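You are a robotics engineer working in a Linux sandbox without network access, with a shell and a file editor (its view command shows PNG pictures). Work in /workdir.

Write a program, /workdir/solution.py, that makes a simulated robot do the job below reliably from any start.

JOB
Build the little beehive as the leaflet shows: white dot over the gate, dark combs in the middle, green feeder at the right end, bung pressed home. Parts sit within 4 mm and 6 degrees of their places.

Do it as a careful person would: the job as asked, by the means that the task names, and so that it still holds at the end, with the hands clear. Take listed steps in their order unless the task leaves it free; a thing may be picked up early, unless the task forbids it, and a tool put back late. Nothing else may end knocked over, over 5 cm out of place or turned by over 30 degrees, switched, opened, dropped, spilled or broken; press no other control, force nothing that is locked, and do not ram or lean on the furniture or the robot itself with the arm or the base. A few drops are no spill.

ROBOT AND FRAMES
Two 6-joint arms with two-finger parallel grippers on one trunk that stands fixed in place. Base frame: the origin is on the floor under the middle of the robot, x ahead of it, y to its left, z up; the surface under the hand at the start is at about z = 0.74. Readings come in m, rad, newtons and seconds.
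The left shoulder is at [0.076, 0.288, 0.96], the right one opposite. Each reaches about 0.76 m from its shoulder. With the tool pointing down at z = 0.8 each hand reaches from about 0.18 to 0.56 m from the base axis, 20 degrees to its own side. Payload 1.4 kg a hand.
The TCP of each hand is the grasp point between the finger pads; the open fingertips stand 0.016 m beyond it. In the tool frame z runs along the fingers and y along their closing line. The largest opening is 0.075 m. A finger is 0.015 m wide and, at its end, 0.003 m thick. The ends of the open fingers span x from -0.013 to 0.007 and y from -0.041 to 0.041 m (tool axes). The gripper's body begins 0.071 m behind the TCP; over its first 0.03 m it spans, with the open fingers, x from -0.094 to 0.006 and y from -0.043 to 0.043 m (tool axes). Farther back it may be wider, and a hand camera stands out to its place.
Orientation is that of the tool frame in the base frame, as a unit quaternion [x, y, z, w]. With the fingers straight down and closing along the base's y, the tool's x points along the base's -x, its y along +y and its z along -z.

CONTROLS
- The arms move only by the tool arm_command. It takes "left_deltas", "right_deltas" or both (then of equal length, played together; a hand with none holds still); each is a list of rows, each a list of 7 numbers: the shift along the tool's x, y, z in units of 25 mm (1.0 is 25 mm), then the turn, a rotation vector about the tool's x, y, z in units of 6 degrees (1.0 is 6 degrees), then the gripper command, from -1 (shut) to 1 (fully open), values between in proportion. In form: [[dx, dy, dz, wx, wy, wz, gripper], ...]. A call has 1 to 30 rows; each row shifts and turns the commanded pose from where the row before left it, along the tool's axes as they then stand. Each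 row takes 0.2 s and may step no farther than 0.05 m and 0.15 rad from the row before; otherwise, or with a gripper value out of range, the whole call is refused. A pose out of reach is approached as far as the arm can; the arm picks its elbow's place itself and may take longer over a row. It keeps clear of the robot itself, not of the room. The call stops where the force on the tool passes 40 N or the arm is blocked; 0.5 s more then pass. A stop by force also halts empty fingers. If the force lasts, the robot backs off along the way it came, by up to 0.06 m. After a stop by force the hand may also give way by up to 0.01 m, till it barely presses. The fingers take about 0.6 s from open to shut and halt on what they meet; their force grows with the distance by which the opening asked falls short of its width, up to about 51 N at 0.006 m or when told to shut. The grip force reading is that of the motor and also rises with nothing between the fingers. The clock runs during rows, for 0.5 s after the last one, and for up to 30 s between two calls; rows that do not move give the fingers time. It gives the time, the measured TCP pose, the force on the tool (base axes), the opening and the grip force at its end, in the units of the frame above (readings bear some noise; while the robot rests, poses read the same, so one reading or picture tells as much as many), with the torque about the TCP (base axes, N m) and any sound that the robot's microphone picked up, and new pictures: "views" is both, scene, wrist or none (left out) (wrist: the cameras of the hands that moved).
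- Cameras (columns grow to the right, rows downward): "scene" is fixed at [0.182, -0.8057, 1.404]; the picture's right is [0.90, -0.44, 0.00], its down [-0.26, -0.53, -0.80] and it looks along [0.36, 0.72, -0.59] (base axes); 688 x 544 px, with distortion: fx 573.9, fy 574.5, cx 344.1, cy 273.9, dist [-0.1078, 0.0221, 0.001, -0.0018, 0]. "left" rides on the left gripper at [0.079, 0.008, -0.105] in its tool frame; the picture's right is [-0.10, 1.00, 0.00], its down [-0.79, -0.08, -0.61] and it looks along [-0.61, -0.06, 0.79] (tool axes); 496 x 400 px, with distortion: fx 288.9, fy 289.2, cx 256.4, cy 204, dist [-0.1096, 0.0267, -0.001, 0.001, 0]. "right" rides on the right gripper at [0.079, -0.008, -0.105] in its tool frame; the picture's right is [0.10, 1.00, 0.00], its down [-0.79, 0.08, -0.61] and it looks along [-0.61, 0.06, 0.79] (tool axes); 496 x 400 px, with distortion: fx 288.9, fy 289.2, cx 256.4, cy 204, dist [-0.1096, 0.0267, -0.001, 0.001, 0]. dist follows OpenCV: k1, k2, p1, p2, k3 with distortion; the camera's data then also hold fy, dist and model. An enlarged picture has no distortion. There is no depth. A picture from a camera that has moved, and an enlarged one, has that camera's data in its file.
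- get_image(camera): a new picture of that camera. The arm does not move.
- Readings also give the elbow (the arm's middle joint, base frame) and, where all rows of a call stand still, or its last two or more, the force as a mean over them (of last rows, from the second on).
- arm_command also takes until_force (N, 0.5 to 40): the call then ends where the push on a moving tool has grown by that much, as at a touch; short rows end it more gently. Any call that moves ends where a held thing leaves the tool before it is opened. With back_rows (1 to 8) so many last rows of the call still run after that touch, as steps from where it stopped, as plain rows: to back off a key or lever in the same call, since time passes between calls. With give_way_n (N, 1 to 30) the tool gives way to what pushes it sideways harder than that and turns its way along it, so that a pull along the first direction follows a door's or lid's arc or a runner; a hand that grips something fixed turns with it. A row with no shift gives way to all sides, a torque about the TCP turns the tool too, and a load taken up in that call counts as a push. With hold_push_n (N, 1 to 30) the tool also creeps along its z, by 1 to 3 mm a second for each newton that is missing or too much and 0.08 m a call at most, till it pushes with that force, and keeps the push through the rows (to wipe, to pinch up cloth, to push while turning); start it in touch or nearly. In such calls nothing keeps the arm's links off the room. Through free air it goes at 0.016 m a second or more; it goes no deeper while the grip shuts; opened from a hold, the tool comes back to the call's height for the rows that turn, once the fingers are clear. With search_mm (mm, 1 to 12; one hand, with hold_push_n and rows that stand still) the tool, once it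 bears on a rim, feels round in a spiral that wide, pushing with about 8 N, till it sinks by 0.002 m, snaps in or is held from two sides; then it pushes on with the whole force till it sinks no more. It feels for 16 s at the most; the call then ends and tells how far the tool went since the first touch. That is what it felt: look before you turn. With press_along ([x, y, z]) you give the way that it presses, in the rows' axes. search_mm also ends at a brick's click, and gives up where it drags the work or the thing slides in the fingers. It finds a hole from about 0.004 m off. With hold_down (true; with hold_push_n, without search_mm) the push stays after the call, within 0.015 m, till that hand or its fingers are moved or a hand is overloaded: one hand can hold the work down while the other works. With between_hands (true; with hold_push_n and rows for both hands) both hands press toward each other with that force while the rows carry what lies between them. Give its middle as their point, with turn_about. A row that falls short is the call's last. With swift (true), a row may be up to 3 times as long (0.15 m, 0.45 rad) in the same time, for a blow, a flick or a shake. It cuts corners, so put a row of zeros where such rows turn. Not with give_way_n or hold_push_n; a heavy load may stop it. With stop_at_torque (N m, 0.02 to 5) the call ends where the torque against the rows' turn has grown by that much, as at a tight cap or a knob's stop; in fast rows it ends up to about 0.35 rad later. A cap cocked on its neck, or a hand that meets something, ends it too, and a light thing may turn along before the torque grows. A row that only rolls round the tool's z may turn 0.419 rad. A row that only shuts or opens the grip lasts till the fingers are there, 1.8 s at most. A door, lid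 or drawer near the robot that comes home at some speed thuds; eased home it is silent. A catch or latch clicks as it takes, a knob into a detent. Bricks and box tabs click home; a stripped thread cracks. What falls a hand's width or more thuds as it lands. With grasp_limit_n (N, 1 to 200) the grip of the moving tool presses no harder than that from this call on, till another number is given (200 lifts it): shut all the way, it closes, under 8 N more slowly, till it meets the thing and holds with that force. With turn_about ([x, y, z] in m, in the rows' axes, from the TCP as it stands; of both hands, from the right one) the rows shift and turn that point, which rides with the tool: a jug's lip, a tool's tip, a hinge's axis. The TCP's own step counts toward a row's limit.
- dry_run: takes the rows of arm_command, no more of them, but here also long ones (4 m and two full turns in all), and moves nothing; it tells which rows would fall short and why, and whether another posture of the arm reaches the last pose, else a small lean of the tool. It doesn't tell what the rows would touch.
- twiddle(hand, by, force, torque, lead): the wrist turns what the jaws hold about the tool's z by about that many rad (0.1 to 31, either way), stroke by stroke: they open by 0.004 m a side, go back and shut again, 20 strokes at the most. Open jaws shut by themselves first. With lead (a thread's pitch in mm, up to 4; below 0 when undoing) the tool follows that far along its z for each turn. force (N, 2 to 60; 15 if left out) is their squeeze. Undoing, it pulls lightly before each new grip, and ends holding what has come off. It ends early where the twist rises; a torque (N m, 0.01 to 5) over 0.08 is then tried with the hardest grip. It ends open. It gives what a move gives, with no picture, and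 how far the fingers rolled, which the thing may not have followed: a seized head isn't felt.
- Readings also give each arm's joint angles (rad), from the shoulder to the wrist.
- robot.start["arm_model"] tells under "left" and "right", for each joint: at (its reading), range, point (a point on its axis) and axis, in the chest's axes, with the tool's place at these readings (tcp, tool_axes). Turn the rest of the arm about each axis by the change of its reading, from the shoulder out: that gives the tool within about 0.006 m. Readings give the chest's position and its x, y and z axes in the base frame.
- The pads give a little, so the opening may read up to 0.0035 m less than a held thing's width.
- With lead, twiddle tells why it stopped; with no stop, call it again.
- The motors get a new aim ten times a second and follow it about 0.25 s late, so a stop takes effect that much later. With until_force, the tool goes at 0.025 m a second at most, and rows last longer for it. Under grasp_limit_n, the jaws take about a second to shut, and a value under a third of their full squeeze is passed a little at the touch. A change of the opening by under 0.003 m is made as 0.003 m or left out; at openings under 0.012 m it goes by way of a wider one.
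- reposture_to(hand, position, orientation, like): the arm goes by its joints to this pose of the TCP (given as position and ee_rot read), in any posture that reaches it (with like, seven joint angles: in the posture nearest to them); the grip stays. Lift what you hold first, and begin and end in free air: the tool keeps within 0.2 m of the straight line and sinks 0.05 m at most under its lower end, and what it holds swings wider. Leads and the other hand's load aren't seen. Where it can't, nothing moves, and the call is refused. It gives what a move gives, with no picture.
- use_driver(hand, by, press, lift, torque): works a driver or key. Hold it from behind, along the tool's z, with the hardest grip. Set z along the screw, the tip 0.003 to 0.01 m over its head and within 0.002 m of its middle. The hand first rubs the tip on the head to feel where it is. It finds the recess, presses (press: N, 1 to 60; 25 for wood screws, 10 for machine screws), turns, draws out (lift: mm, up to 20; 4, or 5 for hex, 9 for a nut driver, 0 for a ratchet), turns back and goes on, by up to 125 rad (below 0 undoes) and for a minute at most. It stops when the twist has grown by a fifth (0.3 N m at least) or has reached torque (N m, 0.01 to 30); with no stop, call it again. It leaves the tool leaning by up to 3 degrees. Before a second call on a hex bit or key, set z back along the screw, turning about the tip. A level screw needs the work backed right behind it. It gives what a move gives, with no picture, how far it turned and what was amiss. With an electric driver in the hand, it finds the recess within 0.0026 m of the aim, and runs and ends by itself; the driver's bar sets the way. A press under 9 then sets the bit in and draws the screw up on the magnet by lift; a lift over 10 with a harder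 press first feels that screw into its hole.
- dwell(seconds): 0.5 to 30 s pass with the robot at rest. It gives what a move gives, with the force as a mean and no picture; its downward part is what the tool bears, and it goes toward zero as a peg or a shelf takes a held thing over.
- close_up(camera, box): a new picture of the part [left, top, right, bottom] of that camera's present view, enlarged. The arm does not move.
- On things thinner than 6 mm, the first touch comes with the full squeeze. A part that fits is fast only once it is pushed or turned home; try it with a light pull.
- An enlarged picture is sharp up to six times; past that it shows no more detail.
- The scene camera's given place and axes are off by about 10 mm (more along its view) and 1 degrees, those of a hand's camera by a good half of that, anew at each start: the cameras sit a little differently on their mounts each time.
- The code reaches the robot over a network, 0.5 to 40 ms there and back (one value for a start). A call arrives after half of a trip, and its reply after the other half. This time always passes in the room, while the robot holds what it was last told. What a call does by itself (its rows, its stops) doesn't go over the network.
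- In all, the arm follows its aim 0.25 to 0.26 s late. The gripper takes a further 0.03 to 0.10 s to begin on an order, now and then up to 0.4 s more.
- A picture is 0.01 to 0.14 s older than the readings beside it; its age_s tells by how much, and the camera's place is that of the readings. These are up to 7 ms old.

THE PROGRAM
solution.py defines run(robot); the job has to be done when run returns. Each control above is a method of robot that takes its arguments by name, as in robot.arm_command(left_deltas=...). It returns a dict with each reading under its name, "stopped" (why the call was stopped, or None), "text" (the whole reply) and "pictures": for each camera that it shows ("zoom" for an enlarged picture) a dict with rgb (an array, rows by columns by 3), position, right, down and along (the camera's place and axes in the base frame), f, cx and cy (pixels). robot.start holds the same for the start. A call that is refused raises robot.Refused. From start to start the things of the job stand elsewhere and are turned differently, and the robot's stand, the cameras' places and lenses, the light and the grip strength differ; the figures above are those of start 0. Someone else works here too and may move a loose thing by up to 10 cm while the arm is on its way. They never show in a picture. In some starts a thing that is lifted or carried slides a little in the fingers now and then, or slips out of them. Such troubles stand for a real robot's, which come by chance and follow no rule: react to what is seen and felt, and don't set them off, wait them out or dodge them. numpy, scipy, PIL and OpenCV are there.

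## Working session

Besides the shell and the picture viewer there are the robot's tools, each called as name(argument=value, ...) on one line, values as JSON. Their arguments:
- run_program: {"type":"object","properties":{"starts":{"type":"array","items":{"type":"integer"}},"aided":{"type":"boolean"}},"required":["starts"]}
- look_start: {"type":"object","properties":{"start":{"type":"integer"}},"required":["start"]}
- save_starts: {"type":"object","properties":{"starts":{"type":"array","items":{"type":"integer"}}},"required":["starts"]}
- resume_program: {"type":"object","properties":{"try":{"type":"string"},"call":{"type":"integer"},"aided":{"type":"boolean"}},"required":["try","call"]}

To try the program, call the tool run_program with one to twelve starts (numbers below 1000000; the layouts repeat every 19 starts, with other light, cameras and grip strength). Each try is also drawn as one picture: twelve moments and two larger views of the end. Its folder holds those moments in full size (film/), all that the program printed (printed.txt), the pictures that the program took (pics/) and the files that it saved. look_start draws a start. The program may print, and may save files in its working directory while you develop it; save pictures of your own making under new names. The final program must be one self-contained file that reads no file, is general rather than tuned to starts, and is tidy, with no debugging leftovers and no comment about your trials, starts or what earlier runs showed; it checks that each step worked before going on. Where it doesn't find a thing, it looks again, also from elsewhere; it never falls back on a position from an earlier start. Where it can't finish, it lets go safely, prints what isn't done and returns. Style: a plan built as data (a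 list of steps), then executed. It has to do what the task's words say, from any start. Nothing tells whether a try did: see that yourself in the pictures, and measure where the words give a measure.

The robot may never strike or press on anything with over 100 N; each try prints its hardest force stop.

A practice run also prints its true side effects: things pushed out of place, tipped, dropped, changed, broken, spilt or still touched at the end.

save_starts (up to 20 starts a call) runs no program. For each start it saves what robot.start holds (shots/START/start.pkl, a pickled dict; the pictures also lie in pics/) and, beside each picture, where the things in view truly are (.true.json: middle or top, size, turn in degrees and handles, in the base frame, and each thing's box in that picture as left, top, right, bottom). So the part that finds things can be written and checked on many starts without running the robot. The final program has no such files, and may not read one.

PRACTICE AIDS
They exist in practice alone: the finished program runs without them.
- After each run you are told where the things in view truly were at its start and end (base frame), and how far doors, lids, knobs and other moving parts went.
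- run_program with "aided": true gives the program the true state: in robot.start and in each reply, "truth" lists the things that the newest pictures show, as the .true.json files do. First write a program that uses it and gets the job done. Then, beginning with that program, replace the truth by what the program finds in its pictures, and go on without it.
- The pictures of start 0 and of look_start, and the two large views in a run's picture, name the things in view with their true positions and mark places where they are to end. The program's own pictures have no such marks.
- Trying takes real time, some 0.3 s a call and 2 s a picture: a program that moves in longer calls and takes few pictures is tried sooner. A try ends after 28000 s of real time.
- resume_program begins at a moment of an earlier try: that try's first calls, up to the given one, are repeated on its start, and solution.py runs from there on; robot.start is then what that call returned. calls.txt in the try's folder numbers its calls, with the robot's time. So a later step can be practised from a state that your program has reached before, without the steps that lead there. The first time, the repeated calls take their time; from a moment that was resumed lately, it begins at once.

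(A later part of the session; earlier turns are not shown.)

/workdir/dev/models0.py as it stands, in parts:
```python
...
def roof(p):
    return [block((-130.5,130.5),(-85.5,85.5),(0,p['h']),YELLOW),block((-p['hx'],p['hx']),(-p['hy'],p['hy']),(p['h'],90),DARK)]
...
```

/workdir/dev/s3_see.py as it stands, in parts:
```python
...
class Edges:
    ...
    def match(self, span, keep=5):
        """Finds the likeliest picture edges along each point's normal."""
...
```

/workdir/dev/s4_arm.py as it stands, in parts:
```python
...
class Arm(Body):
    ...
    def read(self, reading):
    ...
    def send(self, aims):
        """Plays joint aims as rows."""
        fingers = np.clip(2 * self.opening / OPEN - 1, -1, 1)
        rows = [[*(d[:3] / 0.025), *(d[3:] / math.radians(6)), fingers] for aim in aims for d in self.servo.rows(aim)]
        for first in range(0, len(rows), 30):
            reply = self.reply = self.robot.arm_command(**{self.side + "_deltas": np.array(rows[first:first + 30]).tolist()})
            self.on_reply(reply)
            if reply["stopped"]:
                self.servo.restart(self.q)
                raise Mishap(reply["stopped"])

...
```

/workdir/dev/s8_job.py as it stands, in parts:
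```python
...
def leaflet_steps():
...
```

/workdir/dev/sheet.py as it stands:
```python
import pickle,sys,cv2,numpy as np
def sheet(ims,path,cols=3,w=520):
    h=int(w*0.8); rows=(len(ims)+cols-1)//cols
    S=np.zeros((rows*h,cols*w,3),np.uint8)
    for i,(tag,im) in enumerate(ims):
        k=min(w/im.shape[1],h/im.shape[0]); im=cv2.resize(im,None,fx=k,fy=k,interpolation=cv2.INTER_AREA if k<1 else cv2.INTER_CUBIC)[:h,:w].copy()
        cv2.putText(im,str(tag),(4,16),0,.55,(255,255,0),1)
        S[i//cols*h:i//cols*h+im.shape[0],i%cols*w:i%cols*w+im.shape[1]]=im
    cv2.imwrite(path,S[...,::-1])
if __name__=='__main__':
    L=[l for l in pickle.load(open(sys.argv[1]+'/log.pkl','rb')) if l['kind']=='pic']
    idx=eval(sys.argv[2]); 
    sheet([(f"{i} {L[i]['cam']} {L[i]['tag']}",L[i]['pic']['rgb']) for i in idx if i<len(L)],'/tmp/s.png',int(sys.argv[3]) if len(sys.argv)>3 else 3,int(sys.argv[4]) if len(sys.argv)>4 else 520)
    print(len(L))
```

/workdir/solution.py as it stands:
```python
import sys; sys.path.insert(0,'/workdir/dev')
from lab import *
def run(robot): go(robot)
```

```bash
cd /workdir/dev; cat s7_cell.py
```

```text
from s6_plan import *  #dev
from scipy.optimize import linear_sum_assignment

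# ---------------------------------------------------------------- knowing where things are

FLAT = spread((1, 1, 0.3), (0.05, 0.05, 1))
FRAMES = (("comb", DARK),) * 2 + (("foundation", PINE),) * 3 + (("feeder", GREEN),)
HALF_TURN = flat(0, 0, 0, math.pi)
SURE = 4.0


class Cell:
    """The robot with all that it knows of the table."""

    def __init__(self, robot):
        self.robot, self.belief, self.kinds = robot, Belief(), make_kinds()
        self.parts, self.lost, self.heard = [], [], ""
        self.arms = {hand: Arm(hand, robot, self.belief, self.on_reply) for hand in HANDS}
        self.scene = Body("scene", None, camera_pose(robot.start["pictures"]["scene"]))
        self.belief.reset(self.scene, spread((10, 10, 18), 1.2))
        self.overview = View(robot.start["pictures"]["scene"], self.scene)
        table = [block((250, 1150), (-650, 800), (600, 1000 * TABLE_Z), TABLE)]
        stand = [block((-100, 170), (-420, 420), (800, 925), BLACK), block((-90, 0), (-45, 45), (900, 1700), BLACK)]
        wall = [block((-300, 1200), (-800, -635), (0, 1150), ANY)]
        self.room = [Body("room", Shape(solids, 0.5), np.eye(4)) for solids in (table, stand, wall)]
        self.planner = Planner(self.arms, self.room, self.parts)
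        self.parks = {hand: self.planner.parking(arm, self.scene.T[:3, 3]) for hand, arm in self.arms.items()}
        for hand, arm in self.arms.items():
            view = View(robot.start["pictures"][hand], arm.camera)
            self.belief.absorb(self.belief.fit([view], arm.fingers, arm.fingers + [arm]))

    def on_reply(self, reply):
        self.heard += str(reply.get("heard") or "")
        for arm in self.arms.values():
            arm.read(reply)

    def note(self, *words):  #dev
        pass  #dev

    def part(self, name):
        return next(part for part in self.parts + self.lost if part.name == name)

    def group(self, part):
        """A part and all that rides on it."""
        return [part] + [other for other in self.parts + self.lost if part in other.line()[1:]]

    def doubt(self, part, cov):
        self.belief.fade(part, np.ones(6), cov)

    def robot_bodies(self):
        return [body for arm in self.arms.values() for body in arm.bodies()]

    def bodies(self):
        return self.parts + self.room[:1] + self.robot_bodies()

    def travel(self, arm, T, slide=False):
        q, margin = arm.joints_for(T)
        if margin < -0.02:
            raise Mishap("out of reach")
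        arm.follow(self.planner.path(arm, np.clip(q, LOW + 0.02, HIGH - 0.02), slide), learn=not slide)

    def park(self, arm):
        if not arm.held and np.abs(arm.q - self.parks[arm.side]).max() > 0.15:
            arm.follow(self.planner.path(arm, self.parks[arm.side]))

    # ------------------------------------------------------------ looking

    def picture(self, camera, box=None):
        reply = self.robot.get_image(camera=camera) if box is None else self.robot.close_up(camera=camera, box=box)
        return next(iter(reply["pictures"].values()))

    def hand_view(self, arm):
        return View(self.picture(arm.side), arm.camera)

    def scene_view(self, parts, border=0.0):
        """The scene camera's picture, enlarged round these parts."""
        around = np.vstack([apply(part.T, part.shape.corners) for part in parts])
        uv, size = self.overview.project(np.r_[around - border, around + border])[0], self.overview.size
        half = size / 2 * np.clip(((np.ptp(uv, axis=0) + 16) / size).max(), 0.17, 1.0)
        middle = np.clip((uv.min(0) + uv.max(0)) / 2, half, size - half)
        return View(self.picture("scene", [int(k) for k in np.r_[middle - half, middle + half]]), self.scene)

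    def fit(self, views, shown=None, span=56):
        """Corrects what is known by these views; tells how well each part fits, leaving out those that do not."""
        shown = list(self.parts if shown is None else shown)
        while shown:
            fit = self.belief.fit(views, shown, self.bodies(), span)
            rated = {part: fit.quality(part) for part in shown}
            bad = [part for part, (share, count, _) in rated.items() if count >= 14 and share < 0.36]
            self.note("fit", fit, views, rated, bad)  #dev
            if not bad:
                self.belief.absorb(fit)
                break
            fit.undo()
            shown = [part for part in shown if part not in bad]
        for part in shown:
            if part.sureness < 3 * SURE:
                self.weigh_sides(part, views)
        return {part: rated[part][2] for part in shown}

    def weigh_sides(self, part, views):
        """Compares a part's edges with those that it would show half a turn round, and keeps the likelier way."""
        ways = [part.local, part.local @ HALF_TURN]
        support = np.zeros(2)
        for k, part.local in enumerate(ways):
            for view in views:
                edges = Edges(view, part, self.bodies(), 4.0, 1500)
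                if edges.count:
                    edges.match(4)
                    found = np.minimum(1.0, 2 * (edges.score * (np.abs(edges.place) < 1.8)).max(1))
                    support[k] += 0.25 * (found - 0.45)[edges.lit].sum()
        part.sureness += support[0] - support[1]
        self.note("sides", part.name, support, part.sureness)  #dev
        part.local = ways[int(part.sureness < 0)]
        if part.sureness < 0:
            self.belief.fade(part, np.array([-1, -1, 1, -1, -1, 1]), 0.0)
            part.sureness *= -1

    @staticmethod
    def in_hand(arm, mm, deg):
        """The doubt about a held part's pose that comes from its shifting and turning between the fingers."""
        A = adjoint(inv(arm.held.local))
        return A @ spread(mm, deg) @ A.T

    def best_of(self, part, starts, cov, views):
        """Fits a part on trial from each start and leaves it where it fits best; tells how well that is."""
        group, tried = self.group(part), []
        for part.local in starts:
            trial = Belief()
            trial.reset(part, cov)
            fit = trial.fit(views, group, group + [body for body in self.bodies() if body not in group])
            share, count, _ = fit.quality(creases=True)
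            tried.append(((share * count + 2) / (count + 6), part.local))
        self.note("best of", part.name, np.array([each[0] for each in tried]) * 10, twist(starts[0], part.local))  #dev
        share, part.local = max(tried, key=lambda each: each[0])
        return share

    def slack(self, part):
        """How far a part may have shifted unnoticed."""
        if isinstance(part.parent, Arm):
            return self.in_hand(part.parent, (10, 2, 10), (3, 7, 3))
        return spread((12, 12, 0.3), (0.05, 0.05, 6)) if part.parent is None else spread((9, 9, 6), (4, 4, 6))

    def has_shifted(self, part, views, swivels=(0,)):
        """Moves a part to where it fits clearly better, if there is such a place near by."""
        start = part.local
        before = self.best_of(part, [start], 1e-3 * self.slack(part), views)
        starts = [pose(R=ry(math.radians(angle))) @ start for angle in swivels]
        if self.best_of(part, starts, self.slack(part), views) > before + 0.08:
            return True
        part.local = start
        return False

    def look(self, arm, *focus):
        """Looks with a hand and, enlarged round the parts in focus, with the scene camera."""
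        views = [self.hand_view(arm)] + ([self.scene_view(focus)] if focus else [])
        if arm.held:
            self.doubt(arm.held, self.in_hand(arm, 0.7, 0.7))
        fitting, before = self.fit(views), {part: part.local for part in focus}
        astray = [part for part in focus if part not in fitting or fitting[part] < 0.45 and self.has_shifted(part, views)]
        if not astray:
            return
        for part in astray:
            if part is arm.held and part not in fitting:
                self.has_shifted(part, views, (0, -14, 14, -28, 28, -42, 42))
            self.doubt(part, self.slack(part) * (0.1 if part in fitting or part is arm.held else 1.0))
        fitting = self.fit(views, [part for part in self.parts if part in astray or part in fitting])
        for part in astray:
            if part not in fitting:
                part.local = before[part]
                raise Astray([each for each in part.line() if each in self.parts and each not in fitting][-1])

    # ------------------------------------------------------------ searching

    def expect(self, name, parent=None, place=(0, 0, 0)):
        """Adds a part that is still to be found."""
        part = Part(name, self.kinds[name], pose(place))
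        part.parent, part.near = parent, (MIDDLE, REACH)
        self.lost.append(part)
        self.belief.reset(part, spread((1.5, 1.5, 0.5), (0.5, 0.5, 1)))
        return part

    def lose(self, part):
        """Counts a part, with all that rides on it, as not where it was."""
        if part.parent not in self.arms.values():
            part.haunts.append((part.parent, part.local))
        part.attach(None)
        part.near, group = (part.T[:2, 3], np.full(2, 0.25)), self.group(part)
        self.lost += [each for each in group if each not in self.lost]
        self.parts[:] = [each for each in self.parts if each not in group]
        part.sureness = np.inf if np.isinf(part.sureness) else 0.0

    def spot(self, part, colours):
        """Seeks a lost part in one view, where it has been and where its colours are; its edges must fit too."""
        group, last = self.group(part), part.T
        colours.explain(self.parts)
        options = [(parent, local) for parent, local in part.haunts[:-3:-1] if parent not in self.lost]
        options += [(None, T) for _, T in colours.candidates(group, pose(TABLE_Z * UP), part.kind.turns, *part.near)]
        for part.parent, part.local in options:
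            score, seen = colours.score(group)
            self.note("candidate", part, score, seen)  #dev
            if part.parent is None and (score < 0.2 or seen < 0.45):
                continue
            view = self.scene_view(group, 0.012) if colours.view.camera is self.scene else colours.view
            ways = [part.local] + [part.local @ HALF_TURN] * (part.sureness < SURE)
            share = self.best_of(part, ways, spread((9, 9, 8), (1, 1, 5)) if part.parent is None else spread(7, 6), [view])
            self.note("tried", part, colours.score(group)[0], share)  #dev
            if share > 0.45 and colours.score(group)[0] + share > (0.8 if part.name == "leaflet" or part.parent else 1.1):
                if part.parent is None:
                    eye, middle = view.camera.T[:3, 3], apply(part.T, part.shape.centre)
                    middle += (eye - middle) * (TABLE_Z + part.shape.centre[2] - middle[2]) / (eye - middle)[2]
                    part.T = flat(*middle, yaw_of(part.T)) @ pose(-part.shape.centre)
                self.belief.reset(part, spread((30, 30, 0.3), (0.05, 0.05, 5)) if part.parent is None else spread(4, 3))
                self.lost[:] = [each for each in self.lost if each not in group]
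                self.parts += group
                self.name_frames([each for each in group if each.name == "frame"], colours)
                self.fit([view], group, 14)
                return
        part.parent, part.local = None, last

    def name_frames(self, frames, colours):
        """Tells the frames in the rack apart by the colours of their top bars."""
        bar = np.c_[np.zeros(21), np.linspace(-0.05, 0.05, 21), np.full(21, 0.097)]
        suit = [[colours.like[stuff, colours.lookup(apply(frame.T, bar))[0]].mean() for _, stuff in FRAMES] for frame in frames]
        for k, sort in zip(*linear_sum_assignment(np.reshape(suit, (-1, len(FRAMES))), maximize=True)):
            frames[k].name = FRAMES[sort][0]
            frames[k].kind = self.kinds[frames[k].name]
            frames[k].shape = frames[k].kind.shape
        self.note("frames", [frame.name for frame in frames], np.array(suit) * 10) if frames else 0  #dev

    def study(self, view):
        """Corrects what is known by a view, and seeks the lost parts in it."""
        self.fit([view])
        roots = [part for part in self.lost if part.parent is None]
        if roots:
            colours = Colours(view, self.robot_bodies() + self.room[1:2])
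            for part in roots:
                self.spot(part, colours)

    def look_out(self, hand, azimuth, reach, lean):
        """Takes a hand high over the table and studies what it sees from there."""
        arm, azimuth = self.arms[hand], SIDE[hand] * math.radians(azimuth)
        at = shoulder(hand) + [reach * math.cos(azimuth), reach * math.sin(azimuth), 0.03]
        self.park(self.arms[OTHER[hand]])
        self.travel(arm, pose(at, tool_axes(1.3 * azimuth, math.radians(lean))))
        self.study(self.hand_view(arm))

    def unknown(self):
        return self.lost + [part for part in self.parts if part.sureness < SURE]

    def search(self):
        """Looks from above and then from ever more places, till all parts are found and known the right way round."""
        if not self.unknown():
            return
        for arm in self.arms.values():
            self.park(arm)
        self.study(View(self.picture("scene"), self.scene))
        places = [(hand, azimuth, reach, lean) for hand in HANDS for azimuth in (35, 10, -20, -45)
                  for reach, lean in ((0.38, 20), (0.28, 0)) if not self.arms[hand].held]

        def aside(hand, azimuth, reach, lean):
            aim = shoulder(hand) + (reach + 0.03 + 0.007 * lean) * rz(SIDE[hand] * math.radians(azimuth))[:, 0]
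            return np.linalg.norm(aim[:2] - self.unknown()[0].line()[-1].T[:2, 3])

        while self.unknown() and places:
            places.sort(key=lambda place: aside(*place))
            with contextlib.suppress(Mishap):
                self.look_out(*places.pop(0))

    def survey(self):
        """Finds all the things, and learns how far off the readings of both arms are."""
        for name in ("leaflet", "box", "roof", "rack", "floor", "crown board", "gate block", "bung"):
            self.expect(name, place=(*MIDDLE, TABLE_Z))
        for x in RACK_SLOTS:
            self.expect("frame", self.part("rack"), (x / 1000, 0, 0.009))
        self.expect("gate", self.part("gate block"), (0, 0, 0.006))
        for arm in self.arms.values():
            self.park(arm)
        self.study(View(self.picture("scene"), self.scene))
        for hand in HANDS:
            for azimuth in (10, -20, -45):
                with contextlib.suppress(Mishap):
                    self.look_out(hand, azimuth, 0.38, 20)
```

```bash
cd /workdir/dev; cat s8_job.py
```

```text
from s7_cell import *  #dev

# ---------------------------------------------------------------- the job


class Mouth:
    """A tight spot, met `height` above the seat by the part's section at `level`. All in mm."""

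    def __init__(self, height, within, level=0, aside=(0, 0)):
        self.height, self.within, self.key = height / 1000, within, pose((0, 0, level / 1000))
        self.aside = np.array(aside) / 1000


class Step:
    """Put a part of this name on the one named `on`, at this place (mm), by way of these tight spots.

    A part that is `guided` is set down with a light push, and one that `snaps` is then pressed home.
    One that `covers` shuts in those before it.
    """

    def __init__(self, name, on=None, place=(0, 0, 0), mouths=(), guided=True, snaps=False, covers=False):
        self.name, self.on, self.place, self.mouths = name, on, pose(np.array(place) / 1000), mouths
        self.guided, self.snaps, self.covers = guided, snaps, covers
        self.play = spread((0.6, 0.6, 2.5), (1.5, 1.5, 0.6)) if guided else spread((2.5, 2.5, 0.7), (0.4, 0.4, 1.5))
        self.part, self.rounds, self.failures, self.accepted = None, 0, 0, False


def slot(name, k):
    return Step(name, "box", (34 * (k - 3.5), 0, 11.3), [Mouth(86, (2.0, 1.5)), Mouth(13.5, (1.5, 0.5), level=85)])


def leaflet_steps():
    return [Step("floor"),
            Step("gate", "floor", (0, -68, 18.5), [Mouth(17.5, (0.6, 1.0))]),
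            Step("box", "floor", (0, 17.3, 17.7), [Mouth(18, (1.2, 0.8), aside=(0, 1.7))], covers=True),
            slot("comb", 3), slot("comb", 4),
            slot("foundation", 1), slot("foundation", 2), slot("foundation", 5),
            slot("feeder", 6),
            Step("crown board", "box", (0, 0, 110), [Mouth(0, (0.8, 0.8))], guided=False, covers=True),
            Step("bung", "crown board", (0, 0, 10.5), [Mouth(14, (0.8, 0.8))], snaps=True),
            Step("roof", "box", (0, 0, 98), [Mouth(21, (1.2, 1.2)), Mouth(0, (0.8, 0.8))], guided=False, covers=True)]


HOVER = 0.007
RETRIES = np.array([(0, 0), (0, 0), (0, 1), (0, -1), (1, 0), (-1, 0)]) * 0.001
LOOSE = (3, 3, 5, 2.5, 2.5, 2.5)
FINGERTIP = pose((0.0069, 0, 0.016))
PUSHES = (19, 21, 23, 25, 27, 29)
MOST_ROUNDS = 12


class Builder(Cell):
    """Carries out the steps."""

    def __init__(self, robot, steps):
        super().__init__(robot)
        self.steps, self.site, self.sliding, self.grasp = steps, None, False, None

    def holder(self):
        return next((arm for arm in self.arms.values() if arm.held), None)

    def check_grip(self, arm):
        if arm.gap < 0.003:
            raise Mishap(f"the {arm.held.name} slipped out")

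    def carry(self, arm, T):
        """Takes the held part to a pose."""
        self.travel(arm, T @ inv(arm.held.local), self.sliding)
        self.check_grip(arm)

    # ------------------------------------------------------------ taking and leaving

    def close_on(self, arm, part, g, G):
        """Goes down over a grasp and shuts the fingers."""
        arm.settle(raised(part.T @ G, 0.04), LOOSE, tries=3)
        arm.glide(part.T @ G)
        miss = arm.settle(part.T @ G, (2.5, 1.5, 1.8, 2, 2, 2), tries=5)
        self.note("at grasp", miss_of(arm.T, part.T @ G))  #dev
        if miss > 3:
            raise Mishap(f"the fingers did not get to the {part.name}")
        arm.grip(0.0)
        self.note("gap", arm.gap)  #dev
        if not -0.005 < arm.gap - part.kind.width[g] < 0.006:
            self.doubt(part, spread(4, 3))
            raise Mishap(f"the fingers missed the {part.name}")

    def hold(self, arm, part):
        if part.parent not in self.arms.values():
            part.haunts.append((part.parent, part.local))
        part.attach(arm)
        arm.held = part
        self.belief.reset(part, self.in_hand(arm, 2.5, 2.5))
        arm.unsettle(spread(1.5, 0.4))

    def take(self, part, hand, g, skew):
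        arm, kind, support = self.arms[hand], part.kind, part.parent
        self.park(self.arms[OTHER[hand]])
        pivot = pose(kind.G[g, :3, 3])
        G = pivot @ flat(0, 0, 0, skew) @ inv(pivot) @ kind.G[g]
        self.grasp, arm.opening = (part, hand, g), OPEN if skew else kind.opening[g]
        self.travel(arm, raised(part.T @ G, 0.04))
        self.look(arm, part)
        self.close_on(arm, part, g, G)
        self.hold(arm, part)
        self.sliding = kind.slide[g]
        if skew:
            part.local = inv(kind.G[g])
            self.doubt(part, spread((14, 1, 2), (0, 0, 8)))
            arm.relax(arm.q)
            self.look(arm, part)
        if support is not None:
            self.doubt(support.line()[-1], FLAT)
        if not self.sliding:
            arm.servo.bear(kind.weight)
            arm.glide(raised(arm.T, kind.rise))
            self.check_grip(arm)
            self.look(arm, part)

    def let_go(self, arm, q, play, support=None):
        part = arm.held
        arm.relax(q)
        self.check_grip(arm)
        arm.grip(min(arm.gap + play, OPEN))
        part.attach(support)
        arm.held, self.sliding = None, False
        if support is None:
            part.T = flat(*part.T[:2, 3], TABLE_Z, yaw_of(part.T))
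        self.belief.reset(part, 16 * FLAT if support is None else spread(3, 2))
        arm.unsettle(spread(1.5, 0.4))

    def back_off(self, arm):
        """Draws the hand up, as far as the arm reaches."""
        for height in (0.045, 0.03, 0.02):
            if arm.joints_for(raised(arm.T, height))[1] > 0:
                return arm.glide(raised(arm.T, height), learn=False)

    def pass_over(self, part, station, hand, g):
        giver, arm, kind = self.holder(), self.arms[hand], part.kind
        self.park(arm)
        self.carry(giver, station)
        giver.settle(station, (6, 6, 6, 2, 2, 3), part.local, tries=3)
        self.look(giver, part)
        self.grasp, arm.opening = (part, hand, g), kind.opening[g]
        self.travel(arm, raised(part.T @ kind.G[g], 0.04))
        self.look(arm, part)
        self.close_on(arm, part, g, kind.G[g])
        giver.held = None
        self.hold(arm, part)
        giver.relax(giver.q)
        arm.relax(arm.q, kind.weight)
        giver.grip(kind.opening[g] + 0.01)
        self.back_off(giver)
        self.park(giver)
        self.check_grip(arm)
        self.look(arm, part)

    def set_down(self, part, station):
        """Puts the held part on the table."""
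        arm = self.holder()
        if self.sliding:
            self.carry(arm, raised(station, 0.002))
            arm.settle(station, (5, 5, 9, 5, 5, 2), part.local, tries=3)
        else:
            self.carry(arm, raised(station, 0.025))
            self.look(arm, part)
            arm.settle(raised(station, 0.02), (4, 4, 6, 1.5, 1.5, 2), part.local, tries=4)
            arm.glide(raised(station, -0.004) @ inv(part.local), 0.006, learn=False)
        self.let_go(arm, arm.q, 0.02)
        self.back_off(arm)
        self.look(arm, part)

    # ------------------------------------------------------------ fitting parts together

    def enter(self, part, support, place, mouth):
        """Aims the held part at a tight spot by sight, and dips it in."""
        arm = self.holder()

        def height():
            return (part.T @ mouth.key - support.T @ place @ mouth.key)[2, 3] - mouth.height

        for shift in RETRIES:
            entry = shifted(place, np.r_[mouth.aside + shift, mouth.height])
            if abs(height() - HOVER) > 0.005:
                arm.glide(support.T @ raised(entry, HOVER + 0.001) @ inv(part.local), 0.008, learn=False)
            for _ in range(3):
                self.look(arm, part, support)
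                before = arm.q
                off = arm.settle(support.T @ entry @ mouth.key, mouth.within + (3, 1.1, 1.1, 0.7), part.local @ mouth.key, hover=HOVER)
                self.note("aimed", np.array([off]), twist(support.T @ entry @ mouth.key, part.T @ mouth.key), part, support)  #dev
                if np.abs(arm.q - before).max() < 0.025 and off < 1.5:
                    break
            q, above = arm.q, height()
            for depth in (0.008, 0.017):
                arm.dip(q, part.local @ mouth.key, above + depth)
                self.check_grip(arm)
                self.note("dipped", twist(support.T @ entry @ mouth.key, part.T @ mouth.key), part, support)  #dev
                if height() < (-0.005 if mouth.height else 0.0):
                    return
            if not mouth.height and height() < 0.002:
                return
        raise Mishap(f"the {part.name} does not go in")

    def seat(self, part, step, support, place):
        """Brings the held part over its place, passes it through the tight spots, and sets it down."""
        arm, over = self.holder(), raised(place, part.kind.rise + 0.006)
        self.carry(arm, support.T @ over)
        part.haunts.append((support, place))
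        if part.kind.rise > step.mouths[0].height + 0.015:
            self.look(arm, part, support)
            arm.settle(support.T @ over, (3, 3, 6, 1.5, 1.5, 1.5), part.local, tries=3)
        for mouth in step.mouths:
            self.enter(part, support, place, mouth)
        q = arm.q
        if step.guided:
            arm.glide(support.T @ place @ inv(part.local), 0.005, learn=False)
            q = arm.joints_for(support.T @ place @ inv(part.local))[0]
            self.note("down", twist(support.T @ place, part.T), part, support)  #dev
            arm.press(2.0, q)
            self.note("pressed", twist(support.T @ place, part.T), part, support)  #dev
        self.doubt(support.line()[-1], FLAT)
        self.let_go(arm, q, 0.008, support)
        part.local = place @ nudge(step.play @ np.linalg.solve(step.play + spread(1.5, 0.8), twist(place, part.local)))
        self.belief.reset(part, step.play)
        self.back_off(arm)
        self.look(arm, part, support)
        self.note("left", twist(support.T @ place, part.T), part, support)  #dev

    def press_home(self, part):
        """Presses on a part's top with the shut fingertips, harder at each call, and listens for its snap."""
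        cost = self.planner.picking(part, part.T[None])[0]
        h, g = np.unravel_index(cost.argmin(), cost.shape)
        arm = self.arms[HANDS[h]]
        self.park(self.arms[OTHER[arm.side]])
        self.grasp, arm.opening = (part, arm.side, g), 0.0
        touch = pose(part.shape.hi[2] * UP, part.kind.G[g, :3, :3]) @ pose((0.002, 0, 0))
        self.travel(arm, raised(part.T @ touch @ inv(FINGERTIP), 0.015))
        self.look(arm, part, part.parent)
        off = arm.settle(part.T @ touch, (2, 2, 3, 4, 4, 4), FINGERTIP, hover=HOVER)
        self.note("over", off, miss_of(arm.T @ FINGERTIP, part.T @ touch))  #dev
        if off > 2:
            raise Mishap(f"the fingers did not get to the {part.name}")
        arm.dip(arm.q, FINGERTIP, (arm.T @ FINGERTIP - part.T @ touch)[2, 3] + 0.006)
        q, self.heard = arm.q, ""
        self.note("touch", miss_of(arm.T @ FINGERTIP, part.T @ touch), part, part.parent)  #dev
        try:
            arm.push(PUSHES[part.pushes], q)
        finally:
            part.pushes += 1
            part.snapped = "snap" in self.heard or part.pushes == len(PUSHES)
        self.note("push", miss_of(arm.T @ FINGERTIP, part.T @ touch), part, part.parent)  #dev
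        arm.relax(q)
        self.doubt(part.parent, 4 * FLAT)
        self.back_off(arm)
        self.look(arm, part, part.parent)

    # ------------------------------------------------------------ working through the steps

    def choose_site(self):
        pool, places, jobs = list(self.parts), {None: np.eye(4)}, []
        for step in self.steps:
            step.part = next(part for part in pool if part.name == step.name)
            pool.remove(step.part)
            places[step.name] = places[step.on] @ step.place
            jobs.append((step.part, places[step.name]))
        self.site = self.planner.site(jobs)

    def goal(self, step):
        return self.site if step.on is None else self.part(step.on).T @ step.place

    def placed(self, step):
        part = step.part
        if part not in self.parts or part.parent in self.arms.values():
            return False
        if step.on is None:
            return len(self.group(part)) > 1 or (np.array(gap(self.site, part.T)) < (0.015, 0.1)).all()
        length, angle = min(gap(goal, part.T)[::-1] for goal in part.kind.copies(self.goal(step)))[::-1]
        step.accepted = (length < (0.0033 if step.accepted or step.guided or step.rounds > 3 else 0.0023)
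                         and angle < math.radians(14 if part.kind.round else 4))
        return step.accepted

    def done(self, step):
        return self.placed(step) and (step.part.snapped or not step.snaps)

    def due(self):
        """The step to work on: that of the part in hand, or else the first one that is open and not shut in."""
        first = max([k for k, step in enumerate(self.steps) if step.covers and self.done(step)], default=0)
        open_steps = [step for step in self.steps[first:] if not self.done(step)]
        return next(iter([step for step in self.steps if step.part.parent in self.arms.values()] + open_steps), None)

    def advance(self, step):
        """Plans a part's way to its place, and carries it out up to where the part is next put down."""
        part = step.part
        if self.placed(step):
            return self.press_home(part)
        moves = self.planner.route(part, self.goal(step), self.holder() is not None and step.failures % 3 == 2)
        self.note("route", part, moves)  #dev
        if moves is None:
            raise Mishap(f"the {part.name} is out of reach")
        for move in moves:
            if move[0] == "take":
                self.take(part, *move[1:])
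            elif move[0] == "pass":
                self.pass_over(part, *move[1:])
            elif move is moves[-1] and step.on is not None:
                support = self.part(step.on)
                places = part.kind.copies(step.place)
                return self.seat(part, step, support, min(places, key=lambda place: gap(support.T @ place, move[1])[1]))
            else:
                return self.set_down(part, move[1])

    def recover(self, mishap):
        """Gets the hands clear after a mishap, and notes what has to be sought."""
        if self.grasp and not isinstance(mishap, Astray):
            self.planner.shun(*self.grasp)
        self.grasp = None
        for arm in sorted(self.arms.values(), key=lambda arm: arm.held is not None):
            part = arm.held
            if part and arm.gap < 0.003:
                self.lose(part)
                arm.held, self.sliding = None, False
                arm.servo.bear(0.0)
            elif part and self.sliding:
                self.let_go(arm, arm.q, 0.02)
            if not arm.held and not arm.opening:
                arm.grip(min(max(arm.gap, 0.016) + 0.014, OPEN))
            for _ in range(3):
                if self.planner.clearance(arm) < 0.012:
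                    self.back_off(arm)
        if isinstance(mishap, Astray) and mishap.part in self.parts and mishap.part.parent not in self.arms.values():
            self.lose(mishap.part)

    def build(self):
        """Works on till all steps are done or one has failed too often."""
        mishap, step, setbacks = None, None, 0
        while setbacks < 40:
            try:
                if mishap:
                    self.recover(mishap)
                mishap = None
                self.search()
                if any(part.name != "leaflet" for part in self.lost):
                    return
                if self.site is None:
                    self.planner.map_table()
                    self.choose_site()
                step = self.due()
                if step is None or step.rounds == MOST_ROUNDS:
                    return
                step.rounds += 1
                self.keep()  #dev
                self.advance(step)
            except (Mishap, self.robot.Refused) as error:
                self.note("MISHAP", error)  #dev
                mishap, setbacks = error, setbacks + 1
                if step:
                    step.failures += 1

    def keep(self):  #dev
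        pass  #dev

    def finish(self):
        """Puts down what is still held, draws the hands back, and tells what is not done."""
        for _ in range(4):
            try:
                arm = self.holder()
                if arm:
                    self.set_down(arm.held, self.planner.refuge(arm))
                for arm in self.arms.values():
                    self.park(arm)
                break
            except (Mishap, self.robot.Refused) as error:
                with contextlib.suppress(Mishap, self.robot.Refused):
                    self.recover(error)
        for part in self.lost:
            print(f"Not found: the {part.name}")
        undone = [step.name for step in self.steps if not self.done(step)]
        print("Not done: " + ", ".join(undone) if undone else "The beehive is built.")


def run(robot):
    builder = Builder(robot, leaflet_steps())
    builder.survey()
    builder.build()
    builder.finish()
```

```bash
cd /workdir/dev; cat lab.py lg.sh sm.sh sh.py; cat fake.py
```

```text
# development harness
from s8_job import *
from dv import overlay, wire
import pickle, time, traceback
np.set_printoptions(precision=1,suppress=True,linewidth=200)
MM=np.array([1e3,1e3,1e3,57.3,57.3,57.3])
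NM={'hive floor':'floor','hive box':'box','crown board':'crown board','hive roof':'roof','cork bung':'bung','entrance gate':'gate','gate block':'gate block','frame rack':'rack','foundation frame':'foundation','comb frame':'comb','frame feeder':'feeder','leaflet':'leaflet'}
def fm(T): return f'({T[0,3]*1000:.0f},{T[1,3]*1000:.0f},{T[2,3]*1000:.0f},{math.degrees(yaw_of(T)):.0f})'
def show(part,r):
    if r is None: return 'NONE'
    k=part.kind; o=''
    def gr(h,g): return f"{h[0]}{math.degrees(math.acos(-k.G[g][2,2])):.0f}{'s' if k.slide[g] else ''}{np.round(k.G[g][:2,3]*1e3).astype(int)}"
    for m in r:
        if m[0]=='take': o+=gr(m[1],m[2])+(f'~{math.degrees(m[3]):.0f}' if m[3] else '')
        if m[0]=='put': o+='>'+fm(m[1])
        if m[0]=='pass': o+='='+fm(m[1])+gr(m[2],m[3])
    return o
class Tap:
    """records all calls"""
    def __init__(s,robot): s.r=robot; s.start=robot.start; s.Refused=robot.Refused; s.log=[]; s.n=0; s.truth={}; s.time=0; s.spent=0
    def __getattr__(s,name):
        def f(**k):
            t=time.time(); r=getattr(s.r,name)(**k); s.n+=1; s.time=r.get('time_s',s.time); s.spent+=time.time()-t
            s.log.append((name,k,{a:b for a,b in r.items() if a!='pictures'}))
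            odd={a:b for a,b in r.items() if not a.startswith(('left','right','chest','time','truth','text','pictures','taken')) and 'times;' not in a and not a.startswith('stop') and b}
            if odd: s.say('REPLY',odd)
            if r.get('truth'): s.truth=r['truth']
            return r
        return f
class Lab(Builder):
    def __init__(s,robot):
        s.f=open('log.txt','w'); s.n=0; s.t0=time.time(); s.tap=Tap(robot); s.tap.say=s.say; super().__init__(s.tap,leaflet_steps())
    def say(s,*a): print(f'[{s.tap.n} {s.tap.time:.0f}s {time.time()-s.t0:.0f}]',*a,file=s.f,flush=True)
    def note(s,tag,*w):
        if tag=='fit':
            F,views,rated,bad=w
            s.snaps=getattr(s,'snaps',[])+[(s.n+k,v.camera.T,v.camera.name,v.f,v.c,v.dist,[(p.name,p.T) for p in s.parts+s.robot_bodies()]) for k,v in enumerate(views)]
            for v in views: cv2.imwrite(f'r{s.n:03d}.jpg',v.rgb[...,::-1],[1,95]); cv2.imwrite(f'o{s.n:03d}.jpg',overlay(v,F.edges)[...,::-1]); s.n+=1
            moved=[f'{b.name[:4]}{twist(st,b.local)*MM}' for b,st in zip(F.free,F.start) if gap(st,b.local)[0]>.002 or gap(st,b.local)[1]>.025]
            s.say(f'  o{s.n-len(views)}',' '.join(f'{p.name[:3]}:{q:.1f}/{n}/{l:.1f}' for p,(q,n,l) in rated.items() if n>=10 and (l<.45 or isinstance(p.parent,Arm))),*moved,'BAD' if bad else '',*[p.name for p in bad])
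        elif tag in('candidate','tried'): s.say(tag,w[0].name,fm(w[0].T),*[f'{x:.2f}' for x in w[1:]])
        elif tag=='route': s.say('ROUTE',w[0].name,fm(w[0].T),show(*w),f'{s.planner.last:.1f}')
        elif len(w)>2 and isinstance(w[-1],Part):
            s.say(tag,*[x*MM if np.shape(x)==(6,) else x for x in w[:-2]],'| err',s.err(*w[-2:]))
        else: s.say(tag,*[x*MM if isinstance(x,np.ndarray) and x.shape==(6,) else x for x in w])
    def true(s,p):
        c=apply(p.T,p.shape.centre); T=[t for t in s.tap.truth if NM.get(t['name'])==p.name]
        return min(T,key=lambda t:np.linalg.norm(t['centre']-c)) if T else None
    def err(s,p,o):
        a,b=s.true(p),s.true(o)
        if not a or not b: return ''
        d=(apply(p.T,p.shape.centre)-apply(o.T,o.shape.centre))-(np.array(a['centre'])-b['centre'])
        return f"{d@o.T[:3,:3]*1e3} t{a['tilt']}"
    def keep(s):
        d={k:v for k,v in s.__dict__.items() if k not in('f','tap','robot','t0','last','n')}; d['snaps']=[]
        for a in s.arms.values(): a.robot=a.on_reply=None
        pickle.dump(d,open(f'state{s.tap.n}.pkl','wb'))
        for a in s.arms.values(): a.robot,a.on_reply=s.tap,s.on_reply
    @classmethod
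    def restore(cls,robot,path):
        s=cls.__new__(cls); s.__dict__.update(pickle.load(open(path,'rb'))); s.f=open('log.txt','w'); s.n=0; s.t0=time.time(); s.robot=s.tap=Tap(robot); s.tap.say=s.say; s.tap.n=int(path.split('state')[-1][:-4])
        for a in s.arms.values(): a.robot,a.on_reply=s.tap,s.on_reply
        for a in s.arms.values(): a.servo.restart(a.q)
        s.kinds=make_kinds(); s.planner.shunned={}
        for p in s.parts+s.lost:
            p.kind=s.kinds[p.name]; p.shape=p.kind.shape
            for k,v in Part(p.name,p.kind,p.T).__dict__.items(): p.__dict__.setdefault(k,v)
        for old,new in zip(s.steps[::-1],leaflet_steps()[::-1]):
            old.__dict__.update({k:v for k,v in new.__dict__.items() if k not in('part','rounds','failures','accepted') or k not in old.__dict__})
        return s
    def from_truth(s):
        for arm in s.arms.values(): s.park(arm)
        v=View(s.picture('scene'),s.scene); T=list(s.tap.truth); have={t['name'] for t in T}; T+=[t for t in s.tap.start['truth'] if t['name'] not in have]
        s.say([t['name'] for t in T])
        for t in sorted(T,key=lambda t:t['name'] not in('frame rack','gate block')):
            if t['name'] in NM:
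                n=NM[t['name']]; s.add(n,flat(*t['centre'][:2],t['foot_top_z'][0],math.radians(t['yaw'])),FLAT,s.part('rack') if n in('comb','foundation','feeder') else s.part('gate block') if n=='gate' else None)
        if not any(p.name=='leaflet' for p in s.parts):
            c=Colours(v,s.robot_bodies()).candidates(s.kinds['leaflet'].shape,pose((0,0,.74)),1,np.array([.85,.05]),(.25,.4)); s.add('leaflet',c[0][1],FLAT*400)
        s.say([p.name for p in s.parts]); s.fit([v]); s.planner.map_table()
    def report(s,truth):
        o=''
        for p in s.parts:
            T=[t for t in truth if NM.get(t['name'])==p.name]
            if T and p.name!='leaflet':
                c=apply(p.T,p.shape.centre); t=min(T,key=lambda t:np.linalg.norm(t['centre']-c))
                o+=f" {p.name[:3]} {np.linalg.norm(c-t['centre'])*1e3:.0f},{math.degrees(wrap(yaw_of(p.T)-math.radians(t['yaw']),2*math.pi/p.kind.turns)):.0f}"+(f'[{p.sureness:.0f}]' if p.sureness<1e9 else '')
        return o+' LOST '*bool(s.lost)+' '.join(p.name for p in s.lost)
    def save(s):
        s.say('robot calls took',round(s.tap.spent)); pickle.dump((s.tap.start,[(n,k,{a:b for a,b in r.items() if a!='pictures'}) for n,k,r in s.tap.log]),open('log.pkl','wb')); pickle.dump(s.snaps,open('snaps.pkl','wb'))
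def go(robot,state=None,cls=None):
    cls=cls or Lab
    c=cls.restore(robot,state) if state else cls(robot)
    try:
        if not state: c.survey(); c.say('FOUND',c.report(robot.start.get('truth',[])))
        c.build(); c.finish(); c.say('END',[s.name for s in c.steps if not c.done(s)])
    except Exception: c.say(traceback.format_exc())
    finally: c.save()
#!/bin/bash
# usage: lg.sh run [from] [to]  -- short log
f=$(ls -d /workdir/runs/$1* | head -1)/log.txt
awk -v a=${2:-0} -v b=${3:-99999} '{n=substr($1,2)+0; if(n>=a && n<=b) print}' $f | grep -v "^\[[0-9 s]*\]   o" | grep -v "candidate\|tried\|sides\|best of\|^ \[\|] frames\| down \| pressed \| gap \|REPLY .'stop" | cut -c1-150
#!/bin/bash
# summary of the runs with this prefix
for d in /workdir/runs/$1*; do echo "== $(basename $d)"; grep -a "FOUND\|ROUTE\|MISHAP\|END\|Error\|heard\| left \|Traceback" $d/log.txt | python3 -c "
import sys,re
o=''
for l in sys.stdin:
    l=l.rstrip(); m=re.match(r'\[(\d+) (\d+)s \d+\] (.*)',l)
    if not m: o+='\n'+l; continue
    t=m.group(3)
    if t.startswith('left'): o+='  L'+re.sub(r'\s+',' ',t[4:]).replace('[ ','[').replace(' | err','')
    elif t.startswith('ROUTE'): o+='\n'+m.group(1)+' '+re.sub(r'>\([^)]*\) [\d.]+$','',t[6:])
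    elif t.startswith('REPLY'): o+=' '+t[6:60]
    else: o+='\n'+m.group(1)+' '+t[:$2]
print(o)"; done
import sys,cv2
sys.path.insert(0,'/workdir/dev')
from sheet import sheet
run=sys.argv[1]; idx=eval(sys.argv[2]); cols=int(sys.argv[3]) if len(sys.argv)>3 else 3; w=int(sys.argv[4]) if len(sys.argv)>4 else 520
import glob
run=glob.glob(f'/workdir/runs/{run}*')[0]
sheet([(i,cv2.imread(f'{run}/o{i:03d}.jpg')[...,::-1]) for i in idx if glob.glob(f'{run}/o{i:03d}.jpg')],'/tmp/s.png',cols,w)
# kinematic stand-in: no pictures, friction dead band
from lab import *
from dv import start
import sys
class Ref(Exception): pass
class Fake:
    Refused=Ref
    def __init__(s,st):
        s.start=st; s.q={h:joints_of(h,st[h+'_joint angles']) for h in SIDE}; s.cmd={h:fk(h,s.q[h]) for h in SIDE}; s.gap={h:.075 for h in SIDE}; s.t=0; s.cell=None
    def arm_command(s,**k):
        for h in SIDE:
            a=s.cell.arms[h]
            for row in k.get(h+'_deltas',[]):
                assert np.linalg.norm(row[:3])<=2 and np.linalg.norm(row[3:6])*math.radians(6)<=.15
                s.cmd[h]=s.cmd[h]@nudge(np.r_[np.array(row[:3])*.025,np.array(row[3:6])*math.radians(6)]); aim=ik(h,s.cmd[h])[0]
                if a.held: aim=aim-a.effort(s.q[h],(a.servo.x[30]>0)*a.held.kind.weight*UP)
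                f=np.array([5,17,15,12,10,11])/1e3; s.q[h]=np.clip(s.q[h],aim-f,aim+f); s.t+=.2
                s.gap[h]=(row[6]+1)/2*.075 if row[6]>-1 else s.cell.width
        r={'stopped':None,'time_s':s.t,'heard':'snap' if s.cell.pressing else ''}
        for h in SIDE:
            q=s.q[h]; g=-SIDE[h]; T=fk(h,q)
            r.update({h+'_joint angles':[g*q[0],q[1],0,q[2],q[3],g*q[4]+math.pi/2,g*q[5]],h+'_position':T[:3,3],h+'_ee_rot':Rotation.from_matrix(T[:3,:3]).as_quat(),h+'_finger_gap':s.gap[h]})
        return r
class Blind(Lab):
    pressing=False; width=0
    def look(s,*a,**k): pass
    def keep(s): pass
    def close_on(s,arm,part,g,G): s.width=part.kind.width[g]; super().close_on(arm,part,g,G)
    def press_home(s,part): s.pressing=True; super().press_home(part); s.pressing=False
    def seat(s,part,step,support,place): super().seat(part,step,support,place); part.local=place
    def add(c,name,T,parent=None):
        p=c.expect(name); c.lost.remove(p); c.parts.append(p); p.parent=parent; p.T=T; p.sureness=np.inf
def make(n):
    st,T=start(n); f=Fake(st); c=f.cell=Blind(f); c.f=open(f'/tmp/fake{n}.txt','w'); c.snaps=[]
    for t in sorted(T,key=lambda t:t['name'] not in('frame rack','gate block')):
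        if t['name'] in NM and t['name']!='leaflet':
            k=NM[t['name']]; c.add(k,flat(*t['centre'][:2],t['foot_top_z'][0],math.radians(t['yaw'])),c.part('rack') if k in('comb','foundation','feeder') else c.part('gate block') if k=='gate' else None)
    c.add('leaflet',pickle.load(open('/tmp/leaf.pkl','rb'))[n])
    return c
if __name__=='__main__':
  import os; os.chdir('/tmp')
  for n in eval(sys.argv[1]):
    t=time.time()
    try:
        c=make(n)
        c.build(); c.finish()
        print(n,'ok',[s.name for s in c.steps if not c.done(s)],c.tap.n,round(time.time()-t),flush=True)
    except Exception: print(n,traceback.format_exc()[-900:])
```

```bash
cd /workdir/dev; cat > build.py <<'EOF'
import re,sys
HEAD='''"""Builds the beehive: floor, gate, box, combs, foundations, feeder, crown board, bung and roof.

The parts are found by their colours and then tracked by fitting solid models to the edges in the pictures,
which also tells how far off the readings of the soft arms are. The plan is the list in leaflet_steps().
"""
import contextlib
import itertools
import math

import cv2
import numpy as np
from scipy.optimize import linear_sum_assignment
from scipy.spatial import ConvexHull
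from scipy.spatial.transform import Rotation
'''
out=HEAD
for f in 's1_kin s2_shape s3_see s4_arm s5_find s6_plan s7_cell s8_job'.split():
    L=[l for l in open(f'/workdir/dev/{f}.py').read().split('\n') if not l.endswith('#dev') and not re.match(r'(import|from) ',l)]
    out+='\n\n'+'\n'.join(L).strip('\n')+'\n'
out=re.sub(r'\n{3,}(    )',r'\n\n\1',out)
out=re.sub(r'\n{4,}','\n\n\n',out).replace('reply = self.reply =','reply =')
compile(out,'solution.py','exec')
open(sys.argv[1] if len(sys.argv)>1 else '/workdir/solution.py','w').write(out)
print(out.count('\n'),'lines')
EOF
python3 build.py /tmp/sol.py; cp -r /workdir/dev /workdir/dev_bak3; ./lg.sh 020_start46 140 230
```

```text
2218 lines
[141 300s 317] aimed [0.6] [ 2.4  1.4  8.7  0.7 -0.2 -0.3] | err [-0.8 -0.1  0.4] t1
[142 302s 318] dipped [-2.4 -1.7 -9.6 -0.   1.3 -0.4] | err [-1.3 -1.2  0.1] t1
[149 309s 326] left [ 0.5  0.3 -0.7 -0.   0.1 -0.1] | err [ 0.4  0.5 -1. ] t0
[149 309s 326] ROUTE comb (518,-396,749,87) r45[ 0 14]>(623,-7,768,135) 1.2
[157 335s 342] at grasp [-1.3 -1.1 -0.6  0.  -0.1 -0.3]
[179 373s 382] aimed [3.6] [-1.5 -2.2 17.9 -1.   0.3 -0. ] | err [ 3.2 -1.9 -3.3] t1
[184 378s 388] aimed [0.9] [-1.1 -2.   4.2 -0.  -0.2 -0.2] | err [ 2.6 -2.  -3. ] t0
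[185 380s 389] dipped [-0.1 -0.8 -5.6  0.8 -0.7 -0.1] | err [ 3.4  0.4 -2.8] t1
[196 397s 408] aimed [26.1] [ -1.5  -5.9  46.7 -14.    3.8  -0.9] | err [ 3.7 11.6  7.1] t11
[206 412s 427] aimed [26.6] [  2.5  10.7  45.  -33.1   8.5  -2.7] | err [4.3 8.6 9.6] t8
[216 426s 446] aimed [27.2] [  4.8  12.2  37.3 -33.2   8.1  -2.2] | err [0.2 6.3 2.4] t7
[217 429s 451] dipped [  4.5  -1.7  43.  -36.4   8.5  -1.1] | err [ 0.5 17.6  8.4] t9
[218 430s 452] dipped [  4.5  -3.3  42.7 -36.8   8.5  -1. ] | err [ 1.2 16.7  9.2] t9
[218 430s 452] MISHAP out of reach
[218 430s 453] ROUTE comb (692,53,843,136) NONE 1.2
[218 430s 453] MISHAP the comb is out of reach
[218 430s 453] ROUTE comb (692,53,843,136) NONE 1.2
[218 430s 453] MISHAP the comb is out of reach
[218 430s 454] ROUTE comb (692,53,843,136) NONE 1.2
[218 430s 454] MISHAP the comb is out of reach
[218 430s 454] ROUTE comb (692,53,843,136) NONE 1.2
[218 430s 454] MISHAP the comb is out of reach
[218 430s 455] ROUTE comb (692,53,843,136) NONE 1.2
[218 430s 455] MISHAP the comb is out of reach
[218 430s 455] ROUTE comb (692,53,843,136) NONE 1.2
[218 430s 455] MISHAP the comb is out of reach
[218 430s 456] ROUTE comb (692,53,843,136) NONE 1.2
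[218 430s 456] MISHAP the comb is out of reach
[218 430s 456] ROUTE comb (692,53,843,136) NONE 1.2
[218 430s 456] MISHAP the comb is out of reach
[218 430s 457] ROUTE comb (692,53,843,136) NONE 1.2
[218 430s 457] MISHAP the comb is out of reach
[218 430s 457] ROUTE comb (692,53,843,136) NONE 1.2
[218 430s 457] MISHAP the comb is out of reach
[218 430s 458] ROUTE comb (692,53,843,136) NONE 1.2
[218 430s 458] MISHAP the comb is out of reach
[218 430s 459] END ['box', 'comb', 'comb', 'foundation', 'foundation', 'foundation', 'feeder', 'crown board', 'bung', 'roof']
[218 430s 459] robot calls took 377
```

```bash
cd /workdir; ls runs/020_start46 | grep -v "^[or][0-9]" | head -40; grep -a -n "" runs/020_start46/log.txt | awk -F'[' '{n=$2+0; if(n>=160 && n<=222) print}' | cut -c1-220 | grep "  o"
```

```text
calls.txt
film
film.png
log.pkl
log.txt
pics
printed.txt
snaps.pkl
solution.py
state120.pkl
state149.pkl
state218.pkl
state27.pkl
state48.pkl
state66.pkl
104:[161 339s 347]   o63 com:0.8/356/0.6 comb[-1.8  0.9 -0.4 -0.1  1.2  0.1] 
105:[165 352s 359]   o65 lea:0.6/108/0.4 com:0.5/295/0.1 righ[-2.7 -1.  -2.4 -0.  -0.4  0.3] 
108:[165 352s 360]   o67 lea:0.6/108/0.4 com:0.7/296/0.6 
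109:[171 359s 368]   o69 box:0.7/308/0.4 com:0.3/295/0.1 com:0.4/29/0.4 cro:0.7/25/0.4 righ[ 1.1 -0.8  1.7  0.4  0.6 -0.1] BAD comb
110:[171 359s 369]   o71 box:0.7/309/0.4 com:0.4/29/0.4 cro:0.6/24/0.4 righ[ 2.1 -0.3  1.1  0.4  0.6 -0.2] 
115:[171 359s 370]   o73 box:0.7/301/0.4 com:0.7/296/0.6 com:0.4/29/0.4 cro:0.6/25/0.4 
117:[181 373s 384]   o75 box:0.7/296/0.4 com:0.7/285/0.6 cro:0.5/28/0.3 
122:[188 382s 393]   o77 box:0.1/295/0.1 com:0.2/277/0.1 com:0.4/22/0.4 BAD box comb
123:[188 382s 393]   o79 com:0.4/22/0.4 righ[-2.1 -0.8 -2.6  0.3 -0.5  0.1] 
126:[188 382s 394]   o81 box:0.6/428/0.3 com:0.8/263/0.7 com:0.4/23/0.4 box[  0.    0.8  15.8 -12.1  -0.1   0.1] 
128:[198 397s 410]   o83 lea:0.7/103/0.4 box:0.1/419/0.1 com:0.3/267/0.2 righ[ 1.4  1.7  0.1 -0.1 -0.  -0.3] BAD box comb
129:[198 397s 410]   o85  righ[-2.   0.2 -1.9  0.2 -0.6 -0.4] 
132:[198 397s 412]   o87 box:0.6/317/0.1 com:0.7/226/0.5 box[-0.8  0.3 11.2 -8.1  0.1  0. ] 
134:[208 412s 428]   o89 box:0.1/413/0.0 com:0.2/216/0.2 com:0.2/17/0.4 comb[ 1.   2.5 -1.7  1.4 -0.4  0.3] BAD box comb comb
135:[208 412s 429]   o91  
138:[208 412s 430]   o93 box:0.7/326/0.1 com:0.7/218/0.3 box[ 0.4  0.3  6.2 -5.2  0.  -0.1] 
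```

```bash
cd /workdir/dev; python3 sh.py 020_start46 "[65,66,75,76,77,78,81,82,93]" 3 520; cat ../runs/020_start46/printed.txt | tail -20; ./lg.sh 020_start46 157 190; grep -a "best of" ../runs/020_start46/log.txt | tail -12
```

```text
Not done: box, comb, comb, foundation, foundation, foundation, feeder, crown board, bung, roof
[157 335s 342] at grasp [-1.3 -1.1 -0.6  0.  -0.1 -0.3]
[179 373s 382] aimed [3.6] [-1.5 -2.2 17.9 -1.   0.3 -0. ] | err [ 3.2 -1.9 -3.3] t1
[184 378s 388] aimed [0.9] [-1.1 -2.   4.2 -0.  -0.2 -0.2] | err [ 2.6 -2.  -3. ] t0
[185 380s 389] dipped [-0.1 -0.8 -5.6  0.8 -0.7 -0.1] | err [ 3.4  0.4 -2.8] t1
[171 359s 369] best of box [7.2] [ 0.1 -0.   0.  -0.  -0.1  0. ]
[171 359s 369] best of box [7.2] [ 0.2 -0.1  0.1 -0.  -0.1  0. ]
[171 359s 369] best of comb [2.7] [ 0.   0.1 -0.3  0.1 -0.  -0. ]
[171 359s 370] best of comb [7.2 5.6 6.9 2.9 3.7 1.8 2.1] [-3.3 45.5  8.1 26.7  2.1 -0.9]
[181 373s 384] best of box [7.3] [ 0.  -0.   0.  -0.  -0.1  0.1]
[181 373s 384] best of box [7.1] [ 0.1 -0.   0.1 -0.  -0.1  0.1]
[188 382s 393] best of comb [2.9] [-0.   0.1  0.4 -0.1  0.  -0. ]
[188 382s 394] best of comb [6.6 6.3 6.9 3.  3.1 1.6 2.1] [-5.7 49.7  5.1 28.   3.6 -0.1]
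[198 397s 410] best of comb [2.3] [ 0.1  0.6  0.1  0.1 -0.  -0. ]
[198 397s 411] best of comb [5.9 5.8 3.3 3.4 1.4 1.5 1.4] [ 5.1 52.2 28.6 43.  -4.   2.3]
[208 412s 429] best of comb [1.6] [-0.  -0.  -0.1  0.  -0.  -0. ]
[208 412s 429] best of comb [5.8 3.8 5.7 1.5 4.4 1.4 1.4] [ 3.7 61.1 31.8 42.8 -3.9  2.2]
```

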